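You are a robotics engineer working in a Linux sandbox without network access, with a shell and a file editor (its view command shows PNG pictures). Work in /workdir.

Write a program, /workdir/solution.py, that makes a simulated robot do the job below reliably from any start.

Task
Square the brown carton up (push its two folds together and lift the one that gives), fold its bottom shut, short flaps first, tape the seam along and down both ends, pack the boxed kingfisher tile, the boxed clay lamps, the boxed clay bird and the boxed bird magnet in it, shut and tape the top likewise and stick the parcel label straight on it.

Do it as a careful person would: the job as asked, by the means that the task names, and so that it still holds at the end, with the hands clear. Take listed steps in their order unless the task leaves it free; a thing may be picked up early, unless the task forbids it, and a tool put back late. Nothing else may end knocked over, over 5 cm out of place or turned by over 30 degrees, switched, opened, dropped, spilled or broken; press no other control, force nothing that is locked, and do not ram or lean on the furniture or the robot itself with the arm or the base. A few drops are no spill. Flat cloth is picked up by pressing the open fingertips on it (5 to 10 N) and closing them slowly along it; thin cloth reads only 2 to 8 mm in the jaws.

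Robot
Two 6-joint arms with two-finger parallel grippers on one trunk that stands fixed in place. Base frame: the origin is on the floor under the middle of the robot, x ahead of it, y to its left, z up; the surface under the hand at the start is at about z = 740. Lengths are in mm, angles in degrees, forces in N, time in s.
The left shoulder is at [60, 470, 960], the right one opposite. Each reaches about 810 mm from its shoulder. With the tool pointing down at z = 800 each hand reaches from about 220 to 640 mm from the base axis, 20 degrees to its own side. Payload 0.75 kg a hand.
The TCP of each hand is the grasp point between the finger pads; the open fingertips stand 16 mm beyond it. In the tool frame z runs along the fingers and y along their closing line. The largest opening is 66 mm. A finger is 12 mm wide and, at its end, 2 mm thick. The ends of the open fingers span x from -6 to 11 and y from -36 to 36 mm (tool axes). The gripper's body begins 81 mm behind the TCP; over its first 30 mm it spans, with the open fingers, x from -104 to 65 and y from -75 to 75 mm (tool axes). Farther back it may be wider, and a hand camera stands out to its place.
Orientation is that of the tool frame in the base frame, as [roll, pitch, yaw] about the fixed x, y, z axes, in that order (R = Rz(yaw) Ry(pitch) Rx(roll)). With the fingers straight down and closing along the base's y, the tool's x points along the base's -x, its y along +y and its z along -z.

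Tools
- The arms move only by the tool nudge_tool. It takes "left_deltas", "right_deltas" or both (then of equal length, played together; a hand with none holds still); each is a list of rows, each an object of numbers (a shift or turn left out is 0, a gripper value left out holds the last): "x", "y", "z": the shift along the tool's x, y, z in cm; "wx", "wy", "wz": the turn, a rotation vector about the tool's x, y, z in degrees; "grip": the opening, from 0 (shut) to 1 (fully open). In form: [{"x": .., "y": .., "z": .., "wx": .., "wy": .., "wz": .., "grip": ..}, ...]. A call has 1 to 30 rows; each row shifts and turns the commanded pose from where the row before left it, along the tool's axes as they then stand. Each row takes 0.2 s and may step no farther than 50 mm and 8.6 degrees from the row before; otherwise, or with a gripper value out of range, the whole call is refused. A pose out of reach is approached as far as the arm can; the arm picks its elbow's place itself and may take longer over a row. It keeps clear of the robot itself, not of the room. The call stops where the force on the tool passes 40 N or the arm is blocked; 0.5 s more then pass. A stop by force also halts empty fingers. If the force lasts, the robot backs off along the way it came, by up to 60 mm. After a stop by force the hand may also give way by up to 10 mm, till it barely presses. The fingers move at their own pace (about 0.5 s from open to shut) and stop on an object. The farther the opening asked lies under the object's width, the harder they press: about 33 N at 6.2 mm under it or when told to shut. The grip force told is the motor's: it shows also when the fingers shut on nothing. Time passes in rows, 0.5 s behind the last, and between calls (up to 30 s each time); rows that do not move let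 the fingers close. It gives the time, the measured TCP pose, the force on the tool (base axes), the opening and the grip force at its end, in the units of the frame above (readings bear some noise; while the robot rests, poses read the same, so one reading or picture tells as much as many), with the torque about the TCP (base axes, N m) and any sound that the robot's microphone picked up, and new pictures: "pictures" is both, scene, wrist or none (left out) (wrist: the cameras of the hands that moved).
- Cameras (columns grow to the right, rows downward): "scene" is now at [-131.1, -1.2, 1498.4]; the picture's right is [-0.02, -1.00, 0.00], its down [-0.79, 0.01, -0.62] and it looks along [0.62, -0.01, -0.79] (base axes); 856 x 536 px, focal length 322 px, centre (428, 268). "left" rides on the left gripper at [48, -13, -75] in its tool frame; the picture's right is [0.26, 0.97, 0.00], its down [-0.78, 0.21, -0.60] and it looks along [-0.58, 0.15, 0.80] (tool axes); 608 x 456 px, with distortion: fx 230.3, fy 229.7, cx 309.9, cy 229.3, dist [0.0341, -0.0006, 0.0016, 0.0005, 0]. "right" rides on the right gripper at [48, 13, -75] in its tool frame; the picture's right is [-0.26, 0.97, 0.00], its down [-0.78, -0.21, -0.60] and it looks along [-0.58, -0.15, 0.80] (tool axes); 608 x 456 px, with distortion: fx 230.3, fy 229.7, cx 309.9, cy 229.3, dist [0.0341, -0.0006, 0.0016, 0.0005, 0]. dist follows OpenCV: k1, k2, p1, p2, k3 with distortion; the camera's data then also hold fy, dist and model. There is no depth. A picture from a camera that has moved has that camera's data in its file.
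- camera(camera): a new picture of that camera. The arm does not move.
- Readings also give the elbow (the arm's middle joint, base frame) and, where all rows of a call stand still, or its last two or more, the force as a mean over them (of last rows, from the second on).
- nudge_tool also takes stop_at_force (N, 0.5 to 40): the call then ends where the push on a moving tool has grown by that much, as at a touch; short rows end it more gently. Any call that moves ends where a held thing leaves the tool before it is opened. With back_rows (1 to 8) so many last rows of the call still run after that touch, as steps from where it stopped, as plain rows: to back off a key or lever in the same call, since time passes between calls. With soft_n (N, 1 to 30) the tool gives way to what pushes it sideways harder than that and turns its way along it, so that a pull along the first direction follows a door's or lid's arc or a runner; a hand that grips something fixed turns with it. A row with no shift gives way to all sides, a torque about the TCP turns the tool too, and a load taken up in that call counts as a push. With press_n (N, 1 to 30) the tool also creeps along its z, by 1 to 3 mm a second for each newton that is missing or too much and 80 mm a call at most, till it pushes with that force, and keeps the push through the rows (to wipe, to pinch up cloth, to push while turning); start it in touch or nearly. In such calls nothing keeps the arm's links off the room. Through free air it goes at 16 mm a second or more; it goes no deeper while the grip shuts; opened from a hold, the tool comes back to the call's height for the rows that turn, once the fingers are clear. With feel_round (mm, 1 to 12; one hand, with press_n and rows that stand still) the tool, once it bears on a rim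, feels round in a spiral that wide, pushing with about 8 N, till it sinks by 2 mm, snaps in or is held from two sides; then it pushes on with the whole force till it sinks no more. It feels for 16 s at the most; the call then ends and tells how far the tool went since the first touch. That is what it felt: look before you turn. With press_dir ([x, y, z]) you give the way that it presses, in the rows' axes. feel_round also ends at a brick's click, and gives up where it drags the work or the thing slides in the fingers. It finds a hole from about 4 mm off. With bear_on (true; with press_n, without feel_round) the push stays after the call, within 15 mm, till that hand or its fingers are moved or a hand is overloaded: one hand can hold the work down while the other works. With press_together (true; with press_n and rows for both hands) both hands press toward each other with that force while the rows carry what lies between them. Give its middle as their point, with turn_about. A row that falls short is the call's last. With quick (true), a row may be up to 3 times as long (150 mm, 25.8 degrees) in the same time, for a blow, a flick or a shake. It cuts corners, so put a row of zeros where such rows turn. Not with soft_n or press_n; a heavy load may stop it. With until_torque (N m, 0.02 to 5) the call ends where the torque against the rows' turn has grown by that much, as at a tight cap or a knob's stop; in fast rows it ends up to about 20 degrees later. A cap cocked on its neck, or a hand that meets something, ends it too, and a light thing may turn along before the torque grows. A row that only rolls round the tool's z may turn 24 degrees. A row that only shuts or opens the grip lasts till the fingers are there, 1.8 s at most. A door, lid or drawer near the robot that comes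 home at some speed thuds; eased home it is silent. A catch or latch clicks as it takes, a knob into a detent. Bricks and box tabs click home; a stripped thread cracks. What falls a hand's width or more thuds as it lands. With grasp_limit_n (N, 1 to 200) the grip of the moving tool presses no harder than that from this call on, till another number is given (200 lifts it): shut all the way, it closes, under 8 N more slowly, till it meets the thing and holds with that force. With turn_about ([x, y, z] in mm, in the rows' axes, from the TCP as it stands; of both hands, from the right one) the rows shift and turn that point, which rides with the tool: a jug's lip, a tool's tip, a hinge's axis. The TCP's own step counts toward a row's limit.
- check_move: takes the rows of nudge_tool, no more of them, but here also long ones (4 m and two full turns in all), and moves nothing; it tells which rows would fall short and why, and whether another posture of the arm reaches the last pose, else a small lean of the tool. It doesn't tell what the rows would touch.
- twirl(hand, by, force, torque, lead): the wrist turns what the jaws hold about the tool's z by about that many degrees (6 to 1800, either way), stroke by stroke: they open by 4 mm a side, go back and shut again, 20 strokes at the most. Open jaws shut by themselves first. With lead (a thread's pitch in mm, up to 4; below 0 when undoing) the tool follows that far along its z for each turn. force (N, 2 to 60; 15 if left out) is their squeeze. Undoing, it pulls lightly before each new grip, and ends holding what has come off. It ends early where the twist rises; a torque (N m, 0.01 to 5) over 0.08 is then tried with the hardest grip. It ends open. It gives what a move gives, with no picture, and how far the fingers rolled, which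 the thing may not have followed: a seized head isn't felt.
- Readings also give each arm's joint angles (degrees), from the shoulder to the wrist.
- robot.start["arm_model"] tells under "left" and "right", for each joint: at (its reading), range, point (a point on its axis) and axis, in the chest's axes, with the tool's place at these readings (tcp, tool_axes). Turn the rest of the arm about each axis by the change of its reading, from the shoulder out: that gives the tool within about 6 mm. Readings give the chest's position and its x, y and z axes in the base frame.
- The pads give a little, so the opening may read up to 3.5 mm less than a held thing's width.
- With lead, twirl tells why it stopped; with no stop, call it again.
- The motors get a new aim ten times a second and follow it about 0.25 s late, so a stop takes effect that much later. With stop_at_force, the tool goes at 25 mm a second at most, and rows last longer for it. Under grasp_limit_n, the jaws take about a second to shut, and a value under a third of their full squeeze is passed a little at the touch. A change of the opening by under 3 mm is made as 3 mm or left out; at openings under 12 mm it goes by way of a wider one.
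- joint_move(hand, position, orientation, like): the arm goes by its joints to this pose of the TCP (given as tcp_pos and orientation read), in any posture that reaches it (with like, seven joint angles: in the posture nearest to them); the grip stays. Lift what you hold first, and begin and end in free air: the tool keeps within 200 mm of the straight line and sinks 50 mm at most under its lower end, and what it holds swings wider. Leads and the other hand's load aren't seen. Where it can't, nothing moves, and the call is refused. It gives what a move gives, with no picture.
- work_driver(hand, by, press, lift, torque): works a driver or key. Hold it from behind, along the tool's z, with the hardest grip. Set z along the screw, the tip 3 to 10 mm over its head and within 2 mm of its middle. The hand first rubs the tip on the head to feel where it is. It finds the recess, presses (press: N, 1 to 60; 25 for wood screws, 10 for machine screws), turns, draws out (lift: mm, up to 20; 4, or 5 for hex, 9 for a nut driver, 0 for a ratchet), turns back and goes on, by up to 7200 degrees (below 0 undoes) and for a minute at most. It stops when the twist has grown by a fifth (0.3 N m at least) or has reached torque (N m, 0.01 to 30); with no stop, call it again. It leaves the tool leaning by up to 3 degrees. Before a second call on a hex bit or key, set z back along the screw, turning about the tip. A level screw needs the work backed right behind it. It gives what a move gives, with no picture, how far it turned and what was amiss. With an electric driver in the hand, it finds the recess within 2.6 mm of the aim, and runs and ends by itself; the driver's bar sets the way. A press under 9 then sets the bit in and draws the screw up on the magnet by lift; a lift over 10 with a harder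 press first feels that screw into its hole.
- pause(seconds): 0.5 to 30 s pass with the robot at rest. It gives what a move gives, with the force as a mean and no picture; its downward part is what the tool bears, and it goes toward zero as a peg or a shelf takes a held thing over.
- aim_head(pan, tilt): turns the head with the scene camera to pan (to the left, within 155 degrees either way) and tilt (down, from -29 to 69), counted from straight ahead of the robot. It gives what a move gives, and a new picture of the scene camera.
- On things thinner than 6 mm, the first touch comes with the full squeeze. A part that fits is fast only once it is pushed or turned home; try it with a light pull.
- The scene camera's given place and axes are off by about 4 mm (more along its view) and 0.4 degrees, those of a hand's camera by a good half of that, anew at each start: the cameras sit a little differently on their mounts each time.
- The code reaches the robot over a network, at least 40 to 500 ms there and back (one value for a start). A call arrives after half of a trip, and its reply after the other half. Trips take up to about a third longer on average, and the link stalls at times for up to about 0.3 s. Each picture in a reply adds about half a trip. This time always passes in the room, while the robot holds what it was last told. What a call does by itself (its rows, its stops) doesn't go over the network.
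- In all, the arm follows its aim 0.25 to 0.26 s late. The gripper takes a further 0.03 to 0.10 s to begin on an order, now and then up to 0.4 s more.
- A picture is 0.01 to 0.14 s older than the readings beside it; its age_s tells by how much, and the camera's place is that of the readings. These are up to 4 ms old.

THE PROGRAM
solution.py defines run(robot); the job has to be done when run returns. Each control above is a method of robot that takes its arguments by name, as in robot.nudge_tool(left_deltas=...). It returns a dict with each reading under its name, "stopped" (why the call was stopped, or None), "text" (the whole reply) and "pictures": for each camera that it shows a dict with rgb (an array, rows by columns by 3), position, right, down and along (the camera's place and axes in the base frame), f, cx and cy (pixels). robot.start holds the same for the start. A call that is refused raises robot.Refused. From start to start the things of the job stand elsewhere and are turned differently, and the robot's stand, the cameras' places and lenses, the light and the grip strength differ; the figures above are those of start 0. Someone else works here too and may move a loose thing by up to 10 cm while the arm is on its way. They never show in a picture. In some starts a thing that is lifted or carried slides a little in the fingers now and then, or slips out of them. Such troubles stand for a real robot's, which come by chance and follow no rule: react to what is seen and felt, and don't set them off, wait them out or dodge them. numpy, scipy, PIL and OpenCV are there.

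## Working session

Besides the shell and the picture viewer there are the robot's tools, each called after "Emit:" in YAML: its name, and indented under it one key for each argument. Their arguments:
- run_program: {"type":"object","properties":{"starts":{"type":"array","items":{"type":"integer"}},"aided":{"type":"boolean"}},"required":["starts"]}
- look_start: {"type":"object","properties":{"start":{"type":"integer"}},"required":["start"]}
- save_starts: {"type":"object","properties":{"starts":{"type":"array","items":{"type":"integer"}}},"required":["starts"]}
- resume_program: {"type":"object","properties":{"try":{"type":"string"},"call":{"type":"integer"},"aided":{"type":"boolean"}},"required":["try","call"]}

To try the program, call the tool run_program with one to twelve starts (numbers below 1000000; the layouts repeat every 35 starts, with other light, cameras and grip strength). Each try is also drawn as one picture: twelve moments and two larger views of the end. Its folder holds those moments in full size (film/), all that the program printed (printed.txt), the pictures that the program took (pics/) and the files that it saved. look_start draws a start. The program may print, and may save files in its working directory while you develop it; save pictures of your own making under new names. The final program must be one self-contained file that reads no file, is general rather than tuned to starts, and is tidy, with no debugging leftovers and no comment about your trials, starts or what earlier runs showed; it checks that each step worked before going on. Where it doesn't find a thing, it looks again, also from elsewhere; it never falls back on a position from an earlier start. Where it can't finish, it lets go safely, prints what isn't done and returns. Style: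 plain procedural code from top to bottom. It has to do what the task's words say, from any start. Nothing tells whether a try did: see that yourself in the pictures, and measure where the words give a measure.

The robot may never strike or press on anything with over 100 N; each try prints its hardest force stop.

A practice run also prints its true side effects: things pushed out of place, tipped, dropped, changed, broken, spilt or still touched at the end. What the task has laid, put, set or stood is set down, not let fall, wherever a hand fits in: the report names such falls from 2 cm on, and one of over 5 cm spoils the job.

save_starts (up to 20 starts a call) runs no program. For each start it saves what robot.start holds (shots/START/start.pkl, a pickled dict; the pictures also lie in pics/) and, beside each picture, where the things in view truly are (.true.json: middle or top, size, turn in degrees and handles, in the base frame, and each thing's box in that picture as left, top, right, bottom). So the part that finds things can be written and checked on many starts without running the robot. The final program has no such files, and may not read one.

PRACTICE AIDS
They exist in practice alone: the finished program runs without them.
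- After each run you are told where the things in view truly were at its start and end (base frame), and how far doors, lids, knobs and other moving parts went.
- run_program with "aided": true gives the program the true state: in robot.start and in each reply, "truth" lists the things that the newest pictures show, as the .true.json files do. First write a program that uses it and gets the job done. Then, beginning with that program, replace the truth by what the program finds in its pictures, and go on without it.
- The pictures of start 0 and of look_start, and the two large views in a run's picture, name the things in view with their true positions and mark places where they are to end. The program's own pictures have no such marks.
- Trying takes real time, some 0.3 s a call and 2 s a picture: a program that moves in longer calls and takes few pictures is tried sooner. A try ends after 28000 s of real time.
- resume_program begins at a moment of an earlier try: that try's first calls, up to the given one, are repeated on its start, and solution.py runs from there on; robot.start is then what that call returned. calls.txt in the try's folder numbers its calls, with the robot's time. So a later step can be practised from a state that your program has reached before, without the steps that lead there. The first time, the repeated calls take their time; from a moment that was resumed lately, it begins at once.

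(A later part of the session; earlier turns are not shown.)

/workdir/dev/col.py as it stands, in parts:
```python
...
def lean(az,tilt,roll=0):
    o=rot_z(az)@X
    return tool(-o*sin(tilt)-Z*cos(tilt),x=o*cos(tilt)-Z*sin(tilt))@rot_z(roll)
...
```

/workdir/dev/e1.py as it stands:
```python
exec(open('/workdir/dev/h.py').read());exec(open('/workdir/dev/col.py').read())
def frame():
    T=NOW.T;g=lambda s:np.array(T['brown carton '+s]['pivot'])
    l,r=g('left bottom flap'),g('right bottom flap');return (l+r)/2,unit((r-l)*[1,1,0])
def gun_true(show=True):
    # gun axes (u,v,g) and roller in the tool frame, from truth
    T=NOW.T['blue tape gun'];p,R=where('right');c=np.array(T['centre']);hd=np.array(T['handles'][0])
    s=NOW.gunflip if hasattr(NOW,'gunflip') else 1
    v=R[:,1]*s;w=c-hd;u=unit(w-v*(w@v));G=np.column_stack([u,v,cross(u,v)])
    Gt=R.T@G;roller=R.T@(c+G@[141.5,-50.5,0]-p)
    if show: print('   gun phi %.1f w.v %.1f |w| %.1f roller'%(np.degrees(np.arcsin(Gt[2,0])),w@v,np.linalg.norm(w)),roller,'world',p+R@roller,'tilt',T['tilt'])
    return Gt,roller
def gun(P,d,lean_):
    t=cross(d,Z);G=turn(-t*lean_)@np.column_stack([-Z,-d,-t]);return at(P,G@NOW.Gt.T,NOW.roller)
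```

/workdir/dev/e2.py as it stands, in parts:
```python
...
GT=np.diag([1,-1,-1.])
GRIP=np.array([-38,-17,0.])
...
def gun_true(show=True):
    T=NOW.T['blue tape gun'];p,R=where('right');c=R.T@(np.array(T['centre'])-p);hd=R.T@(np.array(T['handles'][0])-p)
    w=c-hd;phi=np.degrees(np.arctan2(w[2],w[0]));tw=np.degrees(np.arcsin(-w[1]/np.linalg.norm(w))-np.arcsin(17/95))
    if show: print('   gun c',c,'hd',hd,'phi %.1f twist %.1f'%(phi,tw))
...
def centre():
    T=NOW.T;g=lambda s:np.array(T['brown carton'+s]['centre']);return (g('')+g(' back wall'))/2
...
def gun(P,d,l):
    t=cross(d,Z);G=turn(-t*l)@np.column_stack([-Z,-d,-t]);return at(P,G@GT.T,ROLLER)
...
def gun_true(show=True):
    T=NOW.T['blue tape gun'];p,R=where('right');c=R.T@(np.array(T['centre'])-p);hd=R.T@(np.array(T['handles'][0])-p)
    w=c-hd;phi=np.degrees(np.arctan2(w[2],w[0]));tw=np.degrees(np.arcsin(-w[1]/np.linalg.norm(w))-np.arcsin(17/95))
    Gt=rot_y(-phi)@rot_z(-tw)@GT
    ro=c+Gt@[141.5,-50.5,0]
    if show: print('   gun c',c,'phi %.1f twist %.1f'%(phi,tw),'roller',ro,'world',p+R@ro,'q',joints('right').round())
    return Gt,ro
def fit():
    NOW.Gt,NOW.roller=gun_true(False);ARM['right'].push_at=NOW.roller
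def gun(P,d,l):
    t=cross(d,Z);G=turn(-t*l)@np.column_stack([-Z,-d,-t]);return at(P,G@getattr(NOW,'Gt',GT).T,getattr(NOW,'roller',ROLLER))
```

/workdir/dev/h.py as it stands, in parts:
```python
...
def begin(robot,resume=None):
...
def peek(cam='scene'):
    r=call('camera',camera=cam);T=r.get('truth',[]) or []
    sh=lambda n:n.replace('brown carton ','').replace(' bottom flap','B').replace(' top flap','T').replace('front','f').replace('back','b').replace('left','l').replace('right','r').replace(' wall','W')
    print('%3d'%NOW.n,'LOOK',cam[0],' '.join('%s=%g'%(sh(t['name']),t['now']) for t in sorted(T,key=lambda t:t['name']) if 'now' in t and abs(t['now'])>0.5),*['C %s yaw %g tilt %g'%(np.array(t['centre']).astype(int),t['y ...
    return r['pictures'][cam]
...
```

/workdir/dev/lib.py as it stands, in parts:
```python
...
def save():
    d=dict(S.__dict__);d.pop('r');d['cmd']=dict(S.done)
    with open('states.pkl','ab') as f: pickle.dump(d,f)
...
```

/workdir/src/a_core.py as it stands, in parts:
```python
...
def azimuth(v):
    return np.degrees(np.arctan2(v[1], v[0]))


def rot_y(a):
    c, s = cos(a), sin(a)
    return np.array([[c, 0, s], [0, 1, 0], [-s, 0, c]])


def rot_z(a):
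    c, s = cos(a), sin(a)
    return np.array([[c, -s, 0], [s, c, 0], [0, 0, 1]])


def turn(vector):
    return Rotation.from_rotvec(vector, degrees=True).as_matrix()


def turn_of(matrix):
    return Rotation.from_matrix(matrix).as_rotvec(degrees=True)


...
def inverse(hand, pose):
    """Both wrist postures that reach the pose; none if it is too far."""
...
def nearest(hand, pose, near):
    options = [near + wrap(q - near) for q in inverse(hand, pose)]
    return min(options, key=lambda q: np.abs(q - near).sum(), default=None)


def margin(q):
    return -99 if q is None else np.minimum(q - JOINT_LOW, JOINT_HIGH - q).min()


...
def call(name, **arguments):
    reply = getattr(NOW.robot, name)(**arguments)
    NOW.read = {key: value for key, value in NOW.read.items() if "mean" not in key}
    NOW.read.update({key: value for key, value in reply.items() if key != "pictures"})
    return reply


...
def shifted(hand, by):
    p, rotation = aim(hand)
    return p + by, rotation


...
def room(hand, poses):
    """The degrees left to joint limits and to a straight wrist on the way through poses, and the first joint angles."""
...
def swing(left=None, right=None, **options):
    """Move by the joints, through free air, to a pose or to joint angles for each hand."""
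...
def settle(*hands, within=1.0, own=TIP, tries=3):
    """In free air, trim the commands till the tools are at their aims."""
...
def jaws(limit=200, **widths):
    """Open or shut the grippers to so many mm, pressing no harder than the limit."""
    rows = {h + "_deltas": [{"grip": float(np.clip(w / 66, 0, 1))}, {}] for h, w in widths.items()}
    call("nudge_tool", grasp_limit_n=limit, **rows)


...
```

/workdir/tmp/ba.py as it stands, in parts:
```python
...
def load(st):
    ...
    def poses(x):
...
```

View /workdir/tmp/a.png

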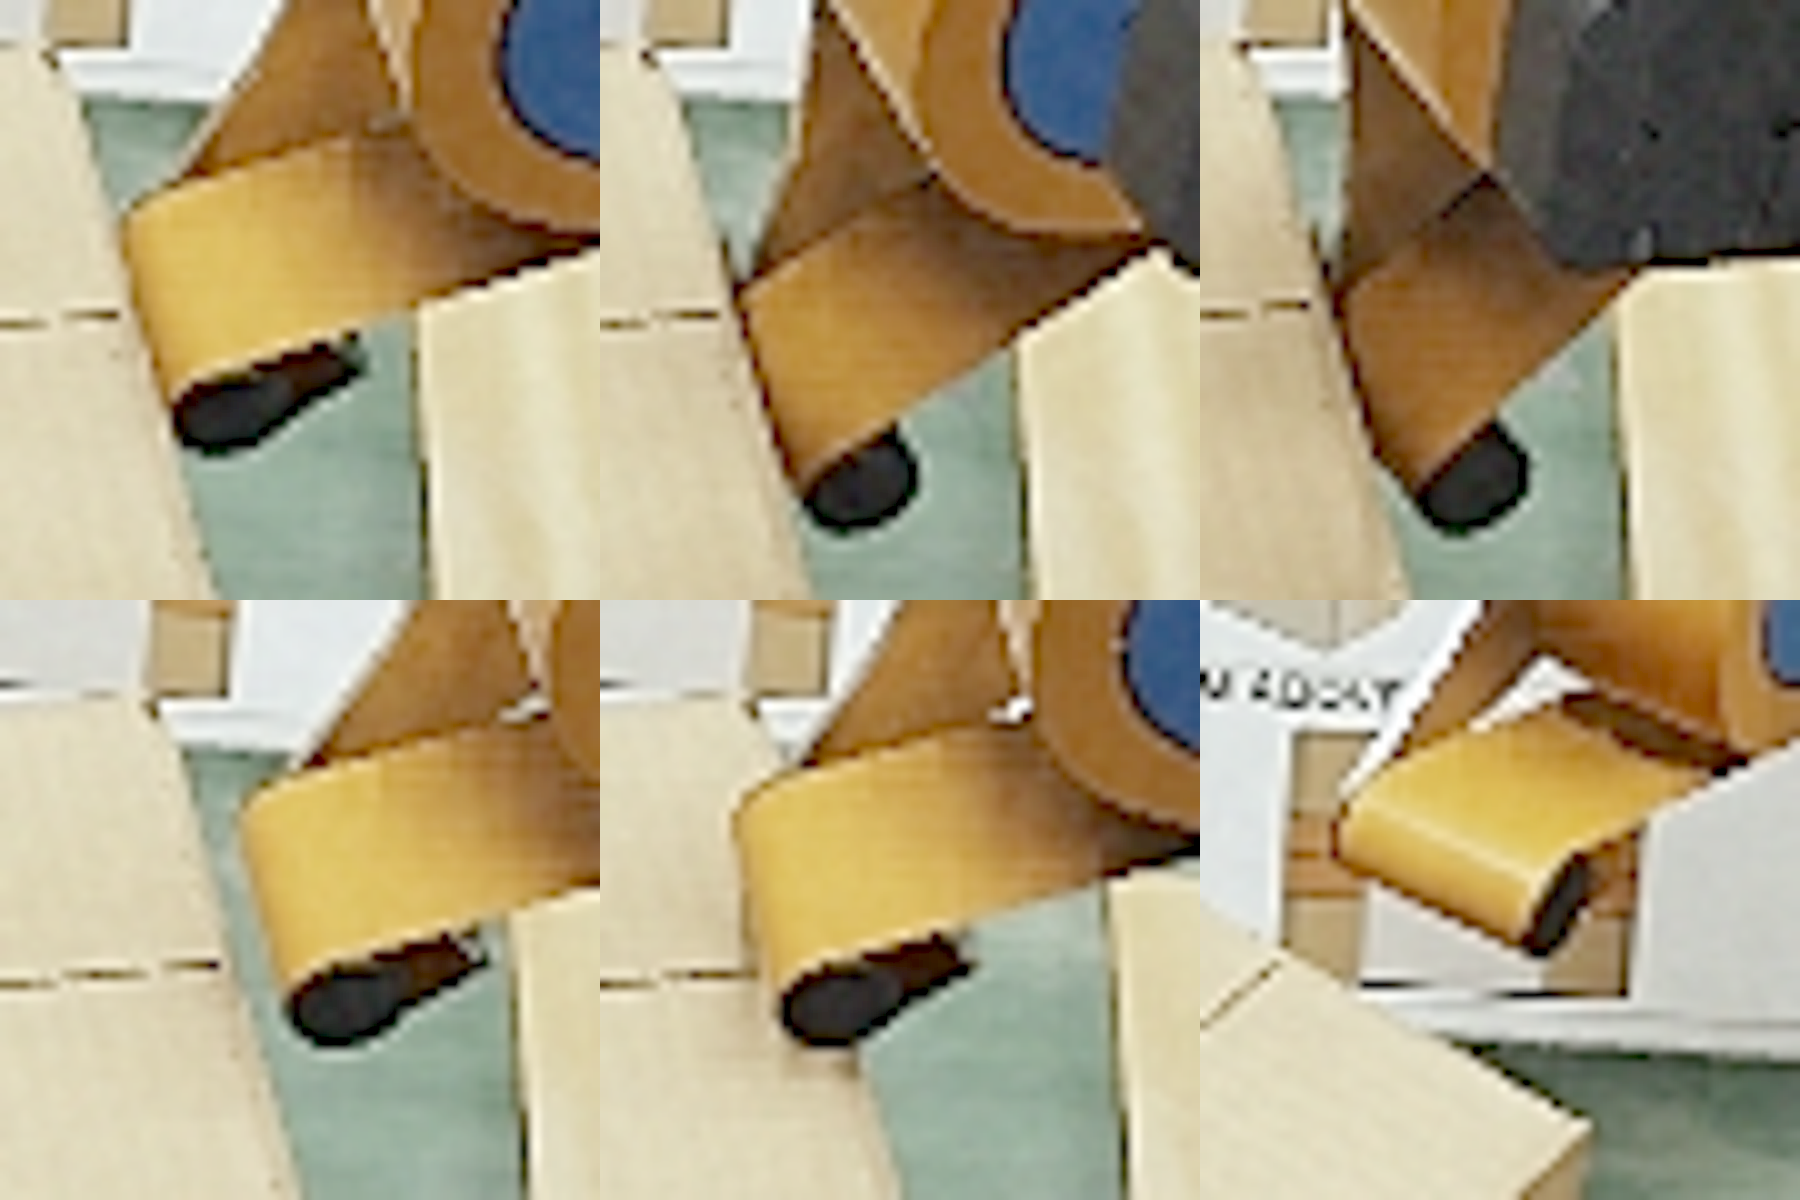

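```bash
cd /workdir
cat > tmp/feas2.py <<'EOF'
exec(open('/workdir/dev/e2.py').read())
for h in HANDS: ARM[h]=SimpleNamespace(offset=np.zeros(6))
def model(sign,phi):
    Gt=rot_y(-phi)@GT if sign>0 else rot_z(180)@rot_y(-phi)@GT
    return Gt,Gt@(np.array([141.5,-50.5,9])-GRIP)
def route(C,az,l1,l2,l3):
    d=rot_z(az)@X;e=-d
    return [gun(C+e*145-Z*45,d,l1),gun(C+e*119-Z*45,d,l1),gun(C+e*119+Z*5,d,(l1+l2)/2),gun(C+e*100+Z*12,d,l2),gun(C+Z*12,d,(l2+l3)/2),gun(C-e*105+Z*12,d,l3),gun(C-e*165-Z*15,d,l3)]
def quick(poses):
    best=-99
    P=[]
    for a,b in zip(poses,poses[1:]):
        w=turn_of(a[1].T@b[1])
        for s in np.linspace(0,1,6)[:-1]: P.append((a[0]+(b[0]-a[0])*s,a[1]@turn(w*s)))
    P.append(poses[-1])
    for q in inverse('right',P[0]):
        m=99
        for p in P:
            q=nearest('right',p,q)
            if q is None: m=-99;break
            m=min(m,margin(q),abs(q[4]))
        best=max(best,m)
    return best
if __name__=='__main__':
  for sign,phi in((-1,39),(-1,20),(-1,0),(1,45),(1,30),(1,0)):
    NOW.Gt,NOW.roller=model(sign,phi)
    print('grip',sign,phi)
    for top in(920.5,848):
      for xy in((410,51),(325,51),(370,-50),(410,-160),(325,-160)):
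        C=np.r_[xy,top];row=[]
        for az in range(90,190,10):
            row.append(max(quick(route(C,az,l1,l2,l3)) for l1 in(-50,) for l2,l3 in((-25,-25),(-25,-5),(-10,-25),(-10,10))))
        print(top,xy,' '.join('%3d'%r if r>0 else '  .' for r in row))
EOF
time python3 tmp/feas2.py
```

```text
grip -1 39
920.5 (410, 51)   .   .   .   .   .  12   .   .   .   .
920.5 (325, 51)  23   4   .   .   .   .  16   .   .   .
920.5 (370, -50)   4   .   .   .   .  21   9   .   .   .
920.5 (410, -160)   .   .   .   .  21  18   .   .   .   .
920.5 (325, -160)   .   .   .   .   4  22  25   8   .   .
848 (410, 51)   .   5   .   .   .   8   .   .   .   .
848 (325, 51)  11   .   2   .   .   .  11   .   .   .
848 (370, -50)   .   .   .   .   .  12   5   .   .   .
848 (410, -160)   .   .   .   2  13  13   .   .   .   .
848 (325, -160)   .   .   .   .   2  15  19   4   .   .
grip -1 20
920.5 (410, 51)  12   2   .   2   .   .   2   .   .   .
920.5 (325, 51)  23  18   .   .   1   .   4   9   .   .
920.5 (370, -50)   8   .   .   2   0   7  15   3   .   .
920.5 (410, -160)   .   .   3   0  10  19  15   .   .   .
920.5 (325, -160)   3   3   0   2   3  11  21  22   8   .
848 (410, 51)  15   0   .   .   .   7   .   .   .   .
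848 (325, 51)  20  13   .   .   .   .  15   3   .   .
848 (370, -50)   5   .   .   .   .  18  16   .   .   .
848 (410, -160)   .   .   .   .  21  20   8   .   .   .
848 (325, -160)   .   .   .   .   2  24  24  15   2   .
grip -1 0
920.5 (410, 51)   .  19   8   .   .   .  14   .   .   .
920.5 (325, 51)  12  23  18   .   .   .   1  18   .   .
920.5 (370, -50)  18  12   .   .   .   2  19  16   .   .
920.5 (410, -160)   .   .   .   .   5  22  22  11   .   .
920.5 (325, -160)   .   .   .   .   .   6  24  28  19   7
848 (410, 51)   .  13   7   .   .   1   6   .   .   .
848 (325, 51)   8  17  17   .   .   .   7   9   .   .
848 (370, -50)  21  11   .   .   .   8  18   8   .   .
848 (410, -160)   .   .   .   1  11  21  13   2   .   .
848 (325, -160)   0   .   .   .   4  13  21  18  10   .
grip 1 45
920.5 (410, 51)   .  15  28  37  28   .   .   .   .   .
920.5 (325, 51)  12   7  21  31  33  30   9   .   .   .
920.5 (370, -50)  13  25  33  36  39  25   .   .   .   .
920.5 (410, -160)  32  34  40  42  30  13   .   .   .   .
920.5 (325, -160)  21  33  41  41  42  34  22   .   .   .
848 (410, 51)   9   6  18  27  22   0   .   .   .   .
848 (325, 51)  19   3  11  20  26  24   5   .   .   .
848 (370, -50)   2  13  20  26  29  19   .   .   .   .
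848 (410, -160)  17  23  26  28  23   8   .   .   .   .
848 (325, -160)  16  24  27  27  28  28  16   .   .   .
grip 1 30
920.5 (410, 51)  11  10   5  15  21  20   .   .   .   .
920.5 (325, 51)  22  19   3   8  17  22  22   .   .   .
920.5 (370, -50)  16   3   9  16  19  20  18   .   .   .
920.5 (410, -160)   9  14  17  18  19  21   4   .   .   .
920.5 (325, -160)  11  17  20  20  20  20  25  17   .   .
848 (410, 51)  19  17   5   4  11  13   .   .   .   .
848 (325, 51)  19  26  13   4   5   9  11   .   .   .
848 (370, -50)  15  12   6   5   6   9  12   .   .   .
848 (410, -160)   7   6   6   6  13  17   0   .   .   .
848 (325, -160)   4   3   5   6   9  15  22  11   .   .
grip 1 0
920.5 (410, 51)   .  19  27  33  29  26  14   .   .   .
920.5 (325, 51)  12  23  31  37  34  31  29  18   .   .
920.5 (370, -50)  18  24  34  37  35  35  27  16   .   .
920.5 (410, -160)  17  27  38  37  37  31  22  11   .   .
920.5 (325, -160)   0  10  21  32  34  33  31  28  19   7
848 (410, 51)   .  13  21  27  25  17   6   .   .   .
848 (325, 51)   8  17  24  30  33  27  19   9   .   .
848 (370, -50)  10  14  23  30  32  26  18   8   .   .
848 (410, -160)   6  17  25  31  28  22  13   2   .   .
848 (325, -160)   .   .  11  21  26  30  25  18  10   .
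real	0m8.234s
user	0m7.886s
sys	0m0.140s
```

```bash
cd /workdir && cat runs/047_start1/solution.py; cut -c1-200 runs/047_start1/printed.txt | head -24; cat > tmp/feas3.py <<'EOF'
exec(open('/workdir/tmp/feas2.py').read().split("if __name__")[0])
import json
NOW.Gt,NOW.roller=model(1,45)
def pick(c,yaw,up=0,back=0):
    G=rot_z(yaw);R=G@NOW.Gt.T
    return np.r_[c,775]+G@GRIP+Z*up-R[:,2]*back,R
for c,yaw in (((427,-245),-2),((500,-136),11),((400,-355),-15),((500,-355),11),((400,-136),-15),((500,-136),-15),((400,-355),11),((400,-136),11),((500,-355),-15)):
    P=[pick(c,yaw,70,20),pick(c,yaw),pick(c,yaw,130)]
    print(c,yaw,round(quick(P)),[q.round() for q in inverse('right',P[1])])
print([q.round() for q in inverse('right',route(np.array([370,0,920]),122,-50,-20,-20)[0])])
EOF
python3 tmp/feas3.py
```

```text
exec(open('/workdir/dev/e2.py').read())
def run(robot):
    begin(robot,('044_start1',136))
    C,e=frame();C=C-Z*43;m=cross(Z,e);VERB[0]=False
    go(*clasp_poses(C,e,0,24,30)[:1],clasp_poses(C,e,-20,24,30)[1],push={'left':0*Z,'right':0*Z})
    def P(tau,roll,own,dz,out):
        r=[]
        for h in HANDS:
            o=e*MIRROR[h];s=MIRROR[h]
            r.append(at(C+o*(106.75+out)+Z*dz,lean(azimuth(o),tau,roll*s),np.array(own)*[1,s,1]))
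        return r
    for name,w,tau,roll,own,z0 in (('back',0,22,90,(0,2,16),0),('back30',0,40,90,(0,2,16),0),('pad',66,40,90,(0,-33,16),25),('end',0,75,90,(0,2,16),15)):
        go(*[shifted(h,Z*40+e*MIRROR[h]*30) for h in HANDS]);jaws(left=w,right=w)
        try:
            swing(*P(tau,roll,own,z0+20,60));print(joints('left'),joints('right'))
            go(*P(tau,roll,own,z0,12))
        except Failed as x: print(name,x);continue
        for h in HANDS: ARM[h].push_at=np.array(own)*[1,MIRROR[h],1]
        go(*P(tau,roll,own,z0,0),speed=40,push={'left':e*9,'right':-e*9});VERB[0]=True
        go(*P(tau,roll,own,z0+25,0),speed=125,rest=0,pictures='scene');print(name,centre())
        call('pause',seconds=1.5);peek();print(name,centre())
        VERB[0]=False;go(*P(tau,roll,own,z0,0),speed=40)
        go(*P(tau,roll,own,z0,15),push={'left':0*Z,'right':0*Z},speed=60)
139 jaws {'left': (0.0, 25.8), 'right': (0.0, 26.2)}
[ 36.8   5.9 117.2  21.6  42.5  34.2] [33.3 23.5 90.5 23.5 59.5 10.8]
143 l tip [360.3 127.4 890.7] miss [-2.8  1.8 -4.3] F [-3.2 12.9 -3.6] g 0.0 | r tip [405.9 -85.9 892.2] miss [-0.1 -2.3 -2.8] F [  2.5 -13.3  -2.4] g 0.0
back [386.5  21.5 886.5]
145 LOOK s bB=45.9 bW=90.2 fB=47.1 lB=86.8 lW=89.8 rB=86.7 rW=89.8 C [312   6 889] yaw -78 tilt 90
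back [387.   21.5 888.5]
149 jaws {'left': (0.0, 25.9), 'right': (0.0, 25.8)}
[ 29.6   3.5 128.5  59.6  34.2  -5.5] [ 26.3  23.7  97.8  47.2  57.5 -11.4]
153 l tip [359.9 126.9 890.2] miss [-3.2  1.3 -4.8] F [-2.8 11.5 -4.1] g 0.0 | r tip [406.9 -83.4 891.4] miss [ 0.9  0.2 -3.6] F [  2.9 -11.1  -4. ] g 0.0
back30 [387.5  23.  886.5]
155 LOOK s bB=45.9 bW=90.1 fB=47.4 lB=86.7 lW=89.9 rB=86.7 rW=89.9 C [312   7 888] yaw -78 tilt 90
back30 [387.5  22.5 888. ]
159 jaws {'left': (65.8, 0.0), 'right': (66.0, 0.1)}
[ 32.9   0.9 121.   47.8  38.3  11.4] [29.7 21.1 92.5 44.4 60.6 -2.3]
163 l tip [362.1 127.4 918.5] miss [-1.   1.9 -1.5] F [-4.2 12.5 -2.7] g 66.0 | r tip [406.3 -84.4 912.3] miss [ 0.4 -0.8 -7.7] F [  2.9 -12.2  -3.4] g 66.0
pad [387.   23.5 885. ]
165 LOOK s bB=45.9 bW=90.1 fB=46.2 lB=86.6 lW=89.9 rB=86.6 rW=89.9 C [312   9 887] yaw -79 tilt 90
pad [387.5  23.5 887. ]
169 jaws {'left': (0.0, 23.3), 'right': (0.0, 25.0)}
[ 18.   15.5 140.1 -68.5 -64.2 113.2] [ 17.   33.3 103.6  83.2  75.2 -45.2]
173 l tip [359.5 127.2 904.5] miss [-3.6  1.6 -5.5] F [-2.2 13.  -3.5] g 0.0 | r tip [405.4 -84.3 904.3] miss [-0.5 -0.7 -5.7] F [  4.7 -12.1  -2.6] g 0.0
end [386.5  22.5 885.5]
175 LOOK s bB=45.8 bW=90.1 fB=46.2 fT=-1 lB=86.6 lW=89.9 rB=86.6 rW=89.9 C [311   7 887] yaw -79 tilt 90
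end [386.5  22.5 887.5]
(427, -245) -2 33 [array([  49.,   27.,  134., -110.,   36.,  -25.]), array([ 49.,  27., 134.,  70., -36., 155.])]
(500, -136) 11 24 [array([  47.,   36.,  111., -103.,   25.,  -49.]), array([ 47.,  36., 111.,  77., -25., 131.])]
(400, -355) -15 28 [array([  42.,   23.,  148., -115.,   41.,  -11.]), array([ 42.,  23., 148.,  65., -41., 169.])]
(500, -355) 11 -1 [array([  13.,   26.,  137., -176.,   28.,   -2.]), array([ 13.,  26., 137.,   4., -28., 178.])]
(400, -136) -15 33 [array([ 66.,  37., 108., -66.,  50., -47.]), array([ 66.,  37., 108., 114., -50., 133.])]
(500, -136) -15 27 [array([ 54.,  43.,  95., -67.,  46., -60.]), array([ 54.,  43.,  95., 113., -46., 120.])]
(400, -355) 11 5 [array([  21.,   22.,  156., -170.,   43.,   -1.]), array([ 21.,  22., 156.,  10., -43., 179.])]
(400, -136) 11 32 [array([  59.,   30.,  125., -104.,   33.,  -35.]), array([ 59.,  30., 125.,  76., -33., 145.])]
(500, -355) -15 29 [array([  29.,   28.,  131., -115.,   33.,  -27.]), array([ 29.,  28., 131.,  65., -33., 153.])]
[array([  7.,  22., 101.,  78.,  54., -53.]), array([   7.,   22.,  101., -102.,  -54.,  127.])]
```

```bash
cd /workdir && cat > tmp/lay.py <<'EOF'
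import json,numpy as np
LAY={}
for s in range(35):
    T={}
    for c in('scene','left','right'):
        try:
            for t in json.load(open(f'/workdir/shots/{s}/pics/000_{c}.true.json'))['things']: T.setdefault(t['name'],t)
        except FileNotFoundError: pass
    LAY[s]=T
if __name__=='__main__':
  for s,T in LAY.items():
    f=lambda n:('%4d %4d %4d'%(*T[n]['centre'][:2],T[n]['yaw'])) if n in T else '   -    -    -'
    print('%2d'%s,'carton',f('brown carton'),'| gun',f('blue tape gun'),'| label',f('parcel label'),'| board',f('order ware board'),[n for n in T if 'carton' not in n and 'boxed' not in n and n not in('blue tape gun','parcel label','order ware board')])
EOF
python3 tmp/lay.py
```

```text
 0 carton  466   71  -82 | gun    -    -    - | label  482 -431  -93 | board  487  341  -93 []
 1 carton  426  110  -88 | gun    -    -    - | label  429 -378  -92 | board  430  384  -88 []
 2 carton  426  198  -83 | gun  435 -142    4 | label  451 -273  -86 | board  425  479  -95 []
 3 carton  482   99  -88 | gun  463 -239    4 | label  479 -371  -86 | board  484  378  -89 []
 4 carton  415   11  -81 | gun    -    -    - | label  432 -473  -93 | board  445  301  -86 []
 5 carton  481   15 -100 | gun    -    -    - | label  464 -457  -93 | board  475  280  -90 []
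 6 carton  427   -9 -101 | gun    -    -    - | label  422 -487  -99 | board  442  295  -95 []
 7 carton  479   98 -104 | gun    -    -    - | label  469 -381  -92 | board  482  386  -87 []
 8 carton  451    2  -80 | gun    -    -    - | label  499 -486  -85 | board  454  282  -89 []
 9 carton  420  110  -90 | gun    -    -    - | label  400 -380 -105 | board  409  374  -89 []
10 carton  418  206  -85 | gun  412 -136    3 | label  427 -268  -87 | board  428  472  -93 ['packing ware board']
11 carton    -    -    - | gun  474 -301  -15 | label  447 -431 -105 | board  484  333  -96 []
12 carton  484   70  -89 | gun  485 -296   -4 | label  482 -428  -94 | board  471  348  -90 []
13 carton  487   54  -91 | gun    -    -    - | label  477 -420  -96 | board  489  352  -86 ['yellow kingfisher t-shirt']
14 carton  476  155  -85 | gun  481 -185    1 | label  490 -317  -89 | board  466  435  -93 []
15 carton  410   95  -84 | gun  413 -252    2 | label  424 -384  -88 | board  444  371  -88 []
16 carton  472   39  -94 | gun  489 -291   -3 | label  490 -423  -93 | board  488  329  -92 []
17 carton  426   57  -91 | gun    -    -    - | label  425 -424  -89 | board  424  327  -91 []
18 carton  454  181  -92 | gun  482 -202   -5 | label  477 -335  -95 | board    -    -    - []
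19 carton  405    3 -104 | gun    -    -    - | label  405 -483 -102 | board  439  288  -93 []
20 carton  435   39  -90 | gun  422 -301    4 | label  438 -433  -86 | board    -    -    - []
21 carton  484   43  -93 | gun  479 -293   -8 | label  467 -425  -98 | board  482  335  -86 []
22 carton  470   60  -95 | gun    -    -    - | label  496 -409  -92 | board  478  333  -89 []
23 carton  474   65 -103 | gun    -    -    - | label  468 -424  -97 | board  457  349  -95 []
24 carton  399  105  -90 | gun  416 -226    0 | label  422 -358  -90 | board  426  387  -92 []
25 carton  416  166  -89 | gun  432 -199   -6 | label  424 -332  -96 | board  432  445  -83 []
26 carton  468  175  -78 | gun  460 -175   -1 | label  465 -308  -91 | board  481  451  -93 ['packing ware board']
27 carton  431  168  -96 | gun  418 -190   11 | label  449 -319  -79 | board  410  440  -86 []
28 carton  448   -1  -94 | gun    -    -    - | label  486 -475  -94 | board  456  289  -93 []
29 carton  470   53 -103 | gun    -    -    - | label  480 -434  -96 | board  473  324  -93 []
30 carton  466  204  -97 | gun  483 -141   -3 | label  482 -274  -93 | board  463  478  -88 ['packing ware board']
31 carton  483   56  -89 | gun    -    -    - | label  461 -432  -92 | board  493  335  -95 []
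32 carton  454   88  -97 | gun  472 -265    4 | label  486 -397  -86 | board  476  389  -98 []
33 carton  463   39  -90 | gun  465 -294   -3 | label  465 -427  -93 | board  466  331  -92 []
34 carton  449  169 -101 | gun  460 -207    5 | label  477 -339  -85 | board  470  446  -91 []
```

```bash
cd /workdir && cat >> dev/e2.py <<'EOF'
def model(phi,u=-38,g=0):
    Gt=rot_y(-phi)@GT;return Gt,Gt@(np.array([141.5,-50.5,9])-[u,-17,g])
def backs(C,e,b=0,out=0,tau=25):
    r=[]
    for h in HANDS:
        o=e*MIRROR[h];s=MIRROR[h]
        r.append(at(C+o*(106.75+out),turn(e*b)@lean(azimuth(o),tau,90*s),np.array([0,2*s,16.])))
    return r
def heldg(p,yaw,pitch): return np.asarray(p,float),rot_z(yaw)@rot_y(pitch)@NOW.Gt.T
EOF
cat > solution.py <<'EOF'
exec(open('/workdir/dev/e2.py').read())
def run(robot):
    begin(robot,('036_start1',131));VERB[0]=False
    peek();C,e=frame();C=C-Z*43
    for h in HANDS: ARM[h].push_at=np.array([0,2*MIRROR[h],16.])
    go(*[shifted(h,Z*30+e*MIRROR[h]*60) for h in HANDS],grip={'left':0,'right':0})
    swing(*backs(C+Z*70,e,0,50));go(*backs(C,e,0,12))
    go(*backs(C,e),speed=40,push={'left':e*9,'right':-e*9})
    goal=np.array([385,30,C[2]]);a0=azimuth(e);E=lambda s:rot_z(a0+(-62-a0)*s)@X
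    P=[backs(C+(goal-C)*s+Z*8*(s<1),E(s)) for s in(0,.5,.99,1)]
    go([p[0] for p in P],[p[1] for p in P],speed=60,push={'left':E(1)*9,'right':-E(1)*9})
    go(*backs(goal,E(1),0,15),push={'left':0*Z,'right':0*Z},speed=60)
    go(*backs(goal+Z*100,E(1),0,50));peek();print(centre())
    ck('yawed')
    C,e=frame();C=C+4*Z;NOW.C,NOW.e=C,e;d=-e
    NOW.Gt,NOW.roller=model(40,-38,0)
    g,R=heldg(np.array([427,-245,772.])+rot_z(-2)@GRIP,-2,0)
    RL=lean(azimuth(d),35,0);L=C+d*55
    ARM['right'].push_at=np.zeros(3);ARM['left'].push_at=TIP
    go(right=shifted('right',-Y*100+Z*30))
    q=[q for q in inverse('right',(g+Z*110-X*15,R)) if q[4]>0][0];print(q)
    swing(at(L+Z*85,RL,TIP),q,grip={'right':42,'left':66});VERB[0]=True
    go(at(L+Z*55,RL,TIP),(g+Z*50-X*10,R));peek();peek('right')
    ck('above')
    go(at(L+Z*25,RL,TIP),(g,R),speed=40)
    go(at(L+Z*4,RL,TIP),speed=30,push={'left':-Z*12});peek()
    settle('right',own=np.zeros(3),within=1.5)
    jaws(right=0);peek('right');gun_true()
    ck('gripped')
    ARM['right'].load=3.8;ARM['right'].load_at=NOW.Gt@[53,10,9.];ARM['right'].push_at=NOW.roller
    go(right=shifted('right',Z*70),speed=50);peek();gun_true();peek('right')
    go(right=shifted('right',Z*70),speed=100);peek();gun_true()
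    ck('lifted')
EOF
```

```text
(no output)
```

Emit:
resume_program:
  try: "runs/036_start1"
  call: 131
  aided: true

```text
start 1: the program ran to its end; ended at 284 s after 25 calls; force stops 0; side effects: sh gun is still touched; sh carton back bottom is still touched; sh carton front bottom is still touched; picture: runs/050_start1/film.png
truly, at the start (base frame, mm): brown carton middle [426.0, 110.0, 742.0], turned -88.0 degrees; boxed kingfisher tile middle [507.0, 516.0, 765.0], turned 157.0 degrees; brown carton inside top [382.0, 109.0, 818.0], turned -88.0 degrees; boxed clay lamps middle [310.0, 370.0, 767.0], turned 96.0 degrees; boxed clay bird middle [347.0, 485.0, 770.0], turned -3.0 degrees; boxed bird magnet middle [396.0, 339.0, 763.0], turned 55.0 degrees; parcel label middle [429.0, -378.0, 827.0], turned -92.0 degrees; brown carton back bottom flap middle [343.0, -43.0, 751.0], turned to 0.0 degrees (shut 90.0, open 0.0); brown carton back wall middle [432.0, -40.0, 751.0], turned to 178.0 degrees (shut 90.0, open 0.0); brown carton front bottom flap middle [338.0, 107.0, 742.0], turned to 0.0 degrees (shut 90.0, open 0.0); brown carton left bottom flap middle [340.0, 137.0, 748.0], turned to 0.0 degrees (shut 90.0, open 0.0); brown carton left wall middle [425.0, 140.0, 748.0], turned to 2.0 degrees (shut 90.0, open 0.0); brown carton back top flap middle [521.0, -36.0, 751.0], turned to 0.0 degrees (shut 90.0, open 0.0); brown carton front top flap middle [515.0, 114.0, 742.0], turned to 0.0 degrees (shut 90.0, open 0.0); brown carton left top flap middle [510.0, 144.0, 748.0], turned to 0.0 degrees (shut 90.0, open 0.0); order ware board middle [430.0, 384.0, 746.0], turned -88.0 degrees
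truly, at the end (base frame, mm): brown carton middle [317.0, -2.0, 867.0], turned -62.0 degrees; boxed kingfisher tile middle [507.0, 516.0, 765.0], turned 157.0 degrees; brown carton inside top [385.0, 33.0, 911.0], turned -62.0 degrees; boxed clay lamps middle [310.0, 370.0, 767.0], turned 96.0 degrees; boxed clay bird middle [347.0, 486.0, 770.0], turned -3.0 degrees; boxed bird magnet middle [396.0, 339.0, 763.0], turned 55.0 degrees; parcel label middle [429.0, -378.0, 827.0], turned -92.0 degrees; brown carton left bottom flap middle [353.0, 93.0, 913.0], turned to 90.0 degrees (shut 90.0, open 0.0); blue tape gun middle [428.0, -244.0, 914.0], turned -2.0 degrees; brown carton front bottom flap middle [351.0, 16.0, 917.0], turned to 90.3 degrees (shut 90.0, open 0.0); brown carton back bottom flap middle [420.0, 50.0, 918.0], turned to 89.9 degrees (shut 90.0, open 0.0); brown carton left wall middle [336.0, 127.0, 866.0], turned to 89.3 degrees (shut 90.0, open 0.0); brown carton back wall middle [454.0, 68.0, 867.0], turned to 90.7 degrees (shut 90.0, open 0.0); brown carton right bottom flap middle [417.0, -28.0, 914.0], turned to 90.0 degrees (shut 90.0, open 0.0); brown carton left top flap middle [336.0, 127.0, 781.0], turned to -0.0 degrees (shut 90.0, open 0.0); packing ware board middle [427.0, -312.0, 746.0], turned -92.0 degrees
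truly, parts that move: brown carton back bottom flap turns from 90 (shut) to 0 (open) degrees: 0 at the start, 0 to 89.9 on the way, 89.9 at the end; brown carton back wall turns from 90 (shut) to 0 (open) degrees: 178 at the start, 90.6 to 178 on the way, 90.7 at the end; brown carton front bottom flap turns from 90 (shut) to 0 (open) degrees: 0 at the start, 0 to 90.3 on the way, 90.3 at the end; brown carton left bottom flap turns from 90 (shut) to 0 (open) degrees: 0 at the start, 0 to 90 on the way, 90 at the end; brown carton left wall turns from 90 (shut) to 0 (open) degrees: 2 at the start, 2 to 89.4 on the way, 89.3 at the end; brown carton back top flap turns from 90 (shut) to 0 (open) degrees: 0 at the start, -0.8 to 0 on the way, -0.8 at the end; brown carton front top flap turns from 90 (shut) to 0 (open) degrees: 0 at the start, 0 to 2 on the way, 0 at the end; brown carton left top flap turns from 90 (shut) to 0 (open) degrees: 0 at the start, 0 to 0 on the way, -0 at the end
132 LOOK s bB=46.7 bT=-0.8 bW=91.3 fB=48.1 fT=2 lB=87.9 lW=88.7 rB=87.8 rW=88.7 C [307   7 866] yaw -80 tilt 90
140 LOOK s bB=46.3 bW=90.7 fB=47.8 lB=87.2 lW=89.3 rB=87.1 rW=89.3 C [317  -3 866] yaw -62 tilt 90
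[385.5  32.  866. ]
== CK 140 yawed t 261.8
[ 49.1   3.8 133.5 -66.   33.2 -74.5]
143 l tip [357.5  81.  974.1] miss [-2.5 -0.2  2.1] F [ 0.7 -0.5  2.5] g 65.8 | r tip [ 378.8 -259.6  822.6] miss [0.3 1.1 0.6] F [-0.1  1.1  1.7] g 41.8
144 LOOK s bB=46.3 bW=90.7 fB=47.8 lB=87.2 lW=89.3 rB=87.1 C [317  -3 866] yaw -62 tilt 90
145 LOOK r bB=46.3 bW=90.7 fB=47.8 lB=87.2 lW=89.3 rB=87.1 C [317  -3 866] yaw -62 tilt 90
== CK 145 above t 271.4
146 l tip [358.7  79.8 948.7] miss [-1.3 -1.4  6.7] F [ 0.  -0.3  6.2] g 66.0 | r tip [ 389.2 -262.3  771.9] miss [ 0.7 -1.6 -0.1] F [-2.5 -1.5  2.1] g 41.8
147 l tip [359.1  79.5 925.5] miss [-0.9 -1.7  4.5] F [ 2.2 -3.1 12.8] g 65.1
148 LOOK s bB=87 bW=90.7 fB=87.3 lB=89.5 lW=89.3 rB=89.5 C [317  -3 866] yaw -62 tilt 90
149 r tip [ 388.2 -259.3  771.9] miss [-0.3  1.4 -0.1] F [1.3 0.1 2.1] g 41.8
150 jaws {'right': (21.8, 32.8)}
151 LOOK r bB=88.9 bW=90.7 fB=89.3 lB=89.7 lW=89.3 rB=89.6 C [317  -2 867] yaw -62 tilt 90
   gun c [ 35.4 -16.9  17.9] phi 40.3 twist -0.2 roller [143.1  34.2 109.4] world [ 566.2 -300.5  780.7] q [  47.   26.  133. -104.   30.  -32.]
== CK 151 gripped t 278.6
152 r tip [ 565.1 -299.4  848.8] miss [-1.5  1.  -2.2] F [ 0.2 -0.1 -7.9] g 21.8
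153 LOOK s bB=89.8 bW=90.7 fB=90.3 lB=90 lW=89.3 rB=90 C [317  -2 867] yaw -62 tilt 90
   gun c [ 34.1 -16.9  22.9] phi 49.0 twist -0.1 roller [126.8  33.9 129.6] world [ 566.  -300.1  822. ] q [ 47.  12. 133. -79.  30. -61.]
154 LOOK r bB=89.9 bW=90.7 fB=90.3 lB=90 lW=89.3 rB=90 C [317  -2 867] yaw -62 tilt 90
155 r tip [ 565.8 -298.1  918.6] miss [-0.8  2.3 -2.4] F [ 0.9 -0.2 -7.6] g 21.8
156 LOOK s bB=89.9 bW=90.7 fB=90.3 lB=90 lW=89.3 rB=90 C [317  -2 867] yaw -62 tilt 90
   gun c [ 33.9 -16.9  22.3] phi 49.2 twist -0.2 roller [126.2  34.  129.4] world [ 566.1 -298.8  891.7] q [ 47.   1. 130. -58.  35. -86.]
== CK 156 lifted t 283.6
```

```bash
cd /workdir
cat > solution.py <<'EOF'
exec(open('/workdir/dev/e2.py').read())
def run(robot):
    begin(robot,('050_start1',156));VERB[0]=False
    peek();fit();C,e=NOW.C,NOW.e;d=-e;T=C+Z*1.75
    go(left=shifted('left',-Z*2),push={'left':-Z*15})
    W=T+e*(106.75+12)-Z*45;E=T+e*106.75;F=T-e*106.75
    print(room('right',[gun(W+e*30,d,-52),gun(W+Z*55,d,-45),gun(E+Z*12,d,-20),gun(T+Z*12,d,-20),gun(F+Z*12,d,-20),gun(F-e*55-Z*15,d,-20)]))
    p=aim('right')[0]
    go(right=[heldg(p+Z*90,-10,40),heldg([400,-230,1060],-80,50),heldg([430,-200,1070],-152,65)],speed=150);peek();gun_true()
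    go(right=[gun(W+e*40+Z*70,d,-35),gun(W+e*15,d,-52)],speed=100);peek();gun_true();fit()
    go(right=gun(W+e*10,d,-52));settle('right',own=NOW.roller);VERB[0]=True
    call('aim_head',pan=-5,tilt=48)
    ck('ready')
    for f in (3,8,13):
        go(right=gun(W,d,-52),push={'right':d*f},speed=30,rest=3);peek();gun_true()
    ck('wall')
    go(right=gun(W+e*5,d,-52),push={'right':d*0},speed=30)
    go(right=gun(W+Z*62+e*8,d,-40),speed=40);peek();gun_true()
    ck('up')
    go(right=gun(E+Z*22-e*10,d,-20),speed=40);peek();gun_true()
    go(right=gun(E+Z*12-e*10,d,-20),speed=40,push={'right':-Z*7});peek();gun_true()
    go(right=gun(T+Z*12+e*5,d,-20),speed=40,push={'right':-Z*7+d*3});peek();gun_true()
    ck('mid')
EOF
```

```text
(no output)
```

Emit:
resume_program:
  try: "runs/050_start1"
  call: 156
  aided: true

```text
start 1: the program ran to its end; ended at 321 s after 26 calls; force stops 0; side effects: sh gun is still touched; sh carton back bottom is still touched; sh carton front bottom is still touched; picture: runs/051_start1/film.png
truly, at the start (base frame, mm): brown carton middle [426.0, 110.0, 742.0], turned -88.0 degrees; boxed kingfisher tile middle [507.0, 516.0, 765.0], turned 157.0 degrees; brown carton inside top [382.0, 109.0, 818.0], turned -88.0 degrees; boxed clay lamps middle [310.0, 370.0, 767.0], turned 96.0 degrees; boxed clay bird middle [347.0, 485.0, 770.0], turned -3.0 degrees; boxed bird magnet middle [396.0, 339.0, 763.0], turned 55.0 degrees; parcel label middle [429.0, -378.0, 827.0], turned -92.0 degrees; brown carton back bottom flap middle [343.0, -43.0, 751.0], turned to 0.0 degrees (shut 90.0, open 0.0); brown carton back wall middle [432.0, -40.0, 751.0], turned to 178.0 degrees (shut 90.0, open 0.0); brown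 carton front bottom flap middle [338.0, 107.0, 742.0], turned to 0.0 degrees (shut 90.0, open 0.0); brown carton left bottom flap middle [340.0, 137.0, 748.0], turned to 0.0 degrees (shut 90.0, open 0.0); brown carton left wall middle [425.0, 140.0, 748.0], turned to 2.0 degrees (shut 90.0, open 0.0); brown carton back top flap middle [521.0, -36.0, 751.0], turned to 0.0 degrees (shut 90.0, open 0.0); brown carton front top flap middle [515.0, 114.0, 742.0], turned to 0.0 degrees (shut 90.0, open 0.0); brown carton left top flap middle [510.0, 144.0, 748.0], turned to 0.0 degrees (shut 90.0, open 0.0); order ware board middle [430.0, 384.0, 746.0], turned -88.0 degrees
truly, at the end (base frame, mm): brown carton middle [317.0, -3.0, 866.0], turned -62.0 degrees; boxed kingfisher tile middle [507.0, 516.0, 765.0], turned 157.0 degrees; brown carton inside top [385.0, 33.0, 911.0], turned -62.0 degrees; boxed clay lamps middle [310.0, 370.0, 767.0], turned 96.0 degrees; boxed clay bird middle [347.0, 486.0, 770.0], turned -3.0 degrees; boxed bird magnet middle [396.0, 339.0, 763.0], turned 55.0 degrees; parcel label middle [429.0, -378.0, 827.0], turned -92.0 degrees; brown carton left bottom flap middle [353.0, 93.0, 913.0], turned to 90.0 degrees (shut 90.0, open 0.0); blue tape gun middle [426.0, -51.0, 1044.0], turned 118.0 degrees; brown carton front bottom flap middle [351.0, 15.0, 917.0], turned to 90.3 degrees (shut 90.0, open 0.0); brown carton back bottom flap middle [420.0, 50.0, 917.0], turned to 90.3 degrees (shut 90.0, open 0.0); brown carton left wall middle [335.0, 127.0, 866.0], turned to 89.2 degrees (shut 90.0, open 0.0); brown carton back wall middle [454.0, 67.0, 866.0], turned to 90.8 degrees (shut 90.0, open 0.0); brown carton right bottom flap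 middle [418.0, -28.0, 913.0], turned to 90.0 degrees (shut 90.0, open 0.0); brown carton left top flap middle [335.0, 127.0, 781.0], turned to -0.0 degrees (shut 90.0, open 0.0); brown carton right wall middle [435.0, -62.0, 866.0], turned to 89.2 degrees (shut 90.0, open 0.0)
truly, parts that move: brown carton back bottom flap turns from 90 (shut) to 0 (open) degrees: 0 at the start, 0 to 90.3 on the way, 90.3 at the end; brown carton back wall turns from 90 (shut) to 0 (open) degrees: 178 at the start, 90.6 to 178 on the way, 90.8 at the end; brown carton front bottom flap turns from 90 (shut) to 0 (open) degrees: 0 at the start, 0 to 90.3 on the way, 90.3 at the end; brown carton left bottom flap turns from 90 (shut) to 0 (open) degrees: 0 at the start, 0 to 90 on the way, 90 at the end; brown carton left wall turns from 90 (shut) to 0 (open) degrees: 2 at the start, 2 to 89.4 on the way, 89.2 at the end; brown carton back top flap turns from 90 (shut) to 0 (open) degrees: 0 at the start, -0.8 to 0 on the way, -0.8 at the end; brown carton front top flap turns from 90 (shut) to 0 (open) degrees: 0 at the start, 0 to 2 on the way, 0 at the end; brown carton left top flap turns from 90 (shut) to 0 (open) degrees: 0 at the start, 0 to 0 on the way, -0 at the end
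lB=90 lW=89.3 rB=90 rW=89.3 C [317  -3 866] yaw -62 tilt 90
   gun c [ 38.  -16.3  23.9] phi 48.9 twist 0.4 roller [131.3  33.2 130.8] world [443.  -84.8 869. ] q [ 11.  22. 101.  79.  50. -48.]
== CK 167 ready t 301.5
168 r tip [440.8 -74.9 871.7] miss [ 0.1 -2.2 -2. ] F [ 7.5 -3.3 -5.6] g 21.8
169 LOOK s bB=90.3 bW=90.7 fB=90.3 lB=90 lW=89.3 rB=90 rW=89.3 C [317  -3 866] yaw -62 tilt 90
   gun c [ 36.4 -15.6  23.7] phi 49.5 twist 0.4 roller [128.5  33.9 131.6] world [443.4 -74.1 873. ] q [ 12.  22. 102.  81.  49. -49.]
170 r tip [440.8 -73.5 874.1] miss [ 0.2 -0.8  0.4] F [ 8.9 -7.3 -5.5] g 22.0
171 LOOK s bB=90.3 bW=90.7 fB=90.3 lB=90 lW=89.3 rB=90 rW=89.3 C [317  -3 866] yaw -62 tilt 90
   gun c [ 36.5 -16.5  23.8] phi 49.6 twist 1.3 roller [128.9  30.8 132.4] world [444.2 -73.7 872.5] q [ 12.  21. 102.  81.  49. -49.]
172 r tip [436.6 -67.  876.3] miss [-4.   5.7  2.6] F [ 9.6 -8.8 -4.9] g 23.1
173 LOOK s bB=90.3 bW=90.7 fB=90.3 lB=90 lW=89.3 rB=90 rW=89.3 C [317  -3 866] yaw -62 tilt 90
   gun c [ 35.9 -18.8  23.2] phi 49.9 twist 6.3 roller [130.   15.9 135.1] world [444.2 -72.8 861.2] q [ 13.  21. 102.  81.  49. -49.]
== CK 173 wall t 306.6
174 r tip [443.3 -75.7 874.3] miss [0.3 1.4 0.6] F [-4.8 -0.8 -3.4] g 22.0
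175 r tip [445.1 -79.8 934.6] miss [ 0.8  0.  -1.1] F [ 1.3  0.2 -7.1] g 22.0
176 LOOK s bB=90.3 bW=90.8 fB=90.3 lB=90 lW=89.2 rB=90 rW=89.2 C [317  -3 866] yaw -62 tilt 90
   gun c [ 37.7 -16.2  24.1] phi 49.7 twist 1.9 roller [130.3  29.5 133.2] world [448.1 -80.5 931.3] q [ 17.  12.  92.  54.  47. -23.]
== CK 176 up t 311.7
177 r tip [431.3 -52.3 940.5] miss [ 0.9  0.9 -0.2] F [-4.7 -3.5 -6.3] g 22.0
178 LOOK s bB=90.3 bW=90.8 fB=90.3 lB=90 lW=89.2 rB=90 rW=89.2 C [317  -3 866] yaw -62 tilt 90
   gun c [ 38.  -16.2  24.2] phi 49.6 twist 1.0 roller [130.2  32.  132.6] world [433.5 -52.2 939.5] q [35.  9. 81. 15. 46.  9.]
179 r tip [431.  -51.7 928.2] miss [ 0.6  1.5 -2.6] F [ 1.8 -0.1  5.4] g 22.0
180 LOOK s bB=90.3 bW=90.8 fB=90.3 lB=90 lW=89.2 rB=90 rW=89.2 C [317  -3 866] yaw -62 tilt 90
   gun c [ 37.4 -14.7  24.6] phi 49.4 twist -0.7 roller [129.1  37.4 131.6] world [431.3 -47.5 930.3] q [35. 10. 83. 15. 44.  9.]
181 r tip [381.4  32.1 928. ] miss [-6.5  4.  -2.8] F [-3.2 -4.6 -2.1] g 22.0
182 LOOK s bB=90.3 bW=90.8 fB=90.3 lB=90 lW=89.2 rB=90 rW=89.2 C [317  -3 866] yaw -62 tilt 90
   gun c [ 38.5 -14.5  23.7] phi 49.2 twist -1.0 roller [130.4  38.4 130. ] world [379.5  36.1 930.8] q [48. 14. 77.  2. 44. 27.]
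== CK 182 mid t 320.7
```

```bash
cd /workdir && cat > dev/crop.py <<'EOF'
# python3 dev/crop.py run cam n0 n1 x0 y0 x1 y1 scale cols [gamma]  (n0,n1 python slice over that cam's pictures)
import sys,glob,numpy as np
from PIL import Image,ImageDraw
a=sys.argv;fs=sorted(glob.glob('/workdir/runs/%03d_start*/pics/*%s.png'%(int(a[1].split('/')[0]),a[2])))
if '/' in a[1]: fs=[f for f in fs if '_start%s/'%a[1].split('/')[1] in f]
fs=fs[int(a[3]):(int(a[4]) or None)];box=tuple(map(int,a[5:9]));s=float(a[9]);c=int(a[10]);g=float(a[11]) if len(a)>11 else 1
w,h=int((box[2]-box[0])*s),int((box[3]-box[1])*s);W=Image.new('RGB',(w*c,h*((len(fs)+c-1)//c)))
for i,f in enumerate(fs):
    im=Image.fromarray(((np.array(Image.open(f).convert('RGB').crop(box).resize((w,h),Image.BICUBIC))/255.)**g*255).astype('uint8'))
    ImageDraw.Draw(im).text((3,3),f.split('/')[-1][:3],fill=(255,0,255));W.paste(im,(i%c*w,i//c*h))
W.save('/workdir/tmp/a.png')
EOF
python3 dev/crop.py 51 scene -6 0 360 170 540 320 3 3 0.8
```

```text
(no output)
```

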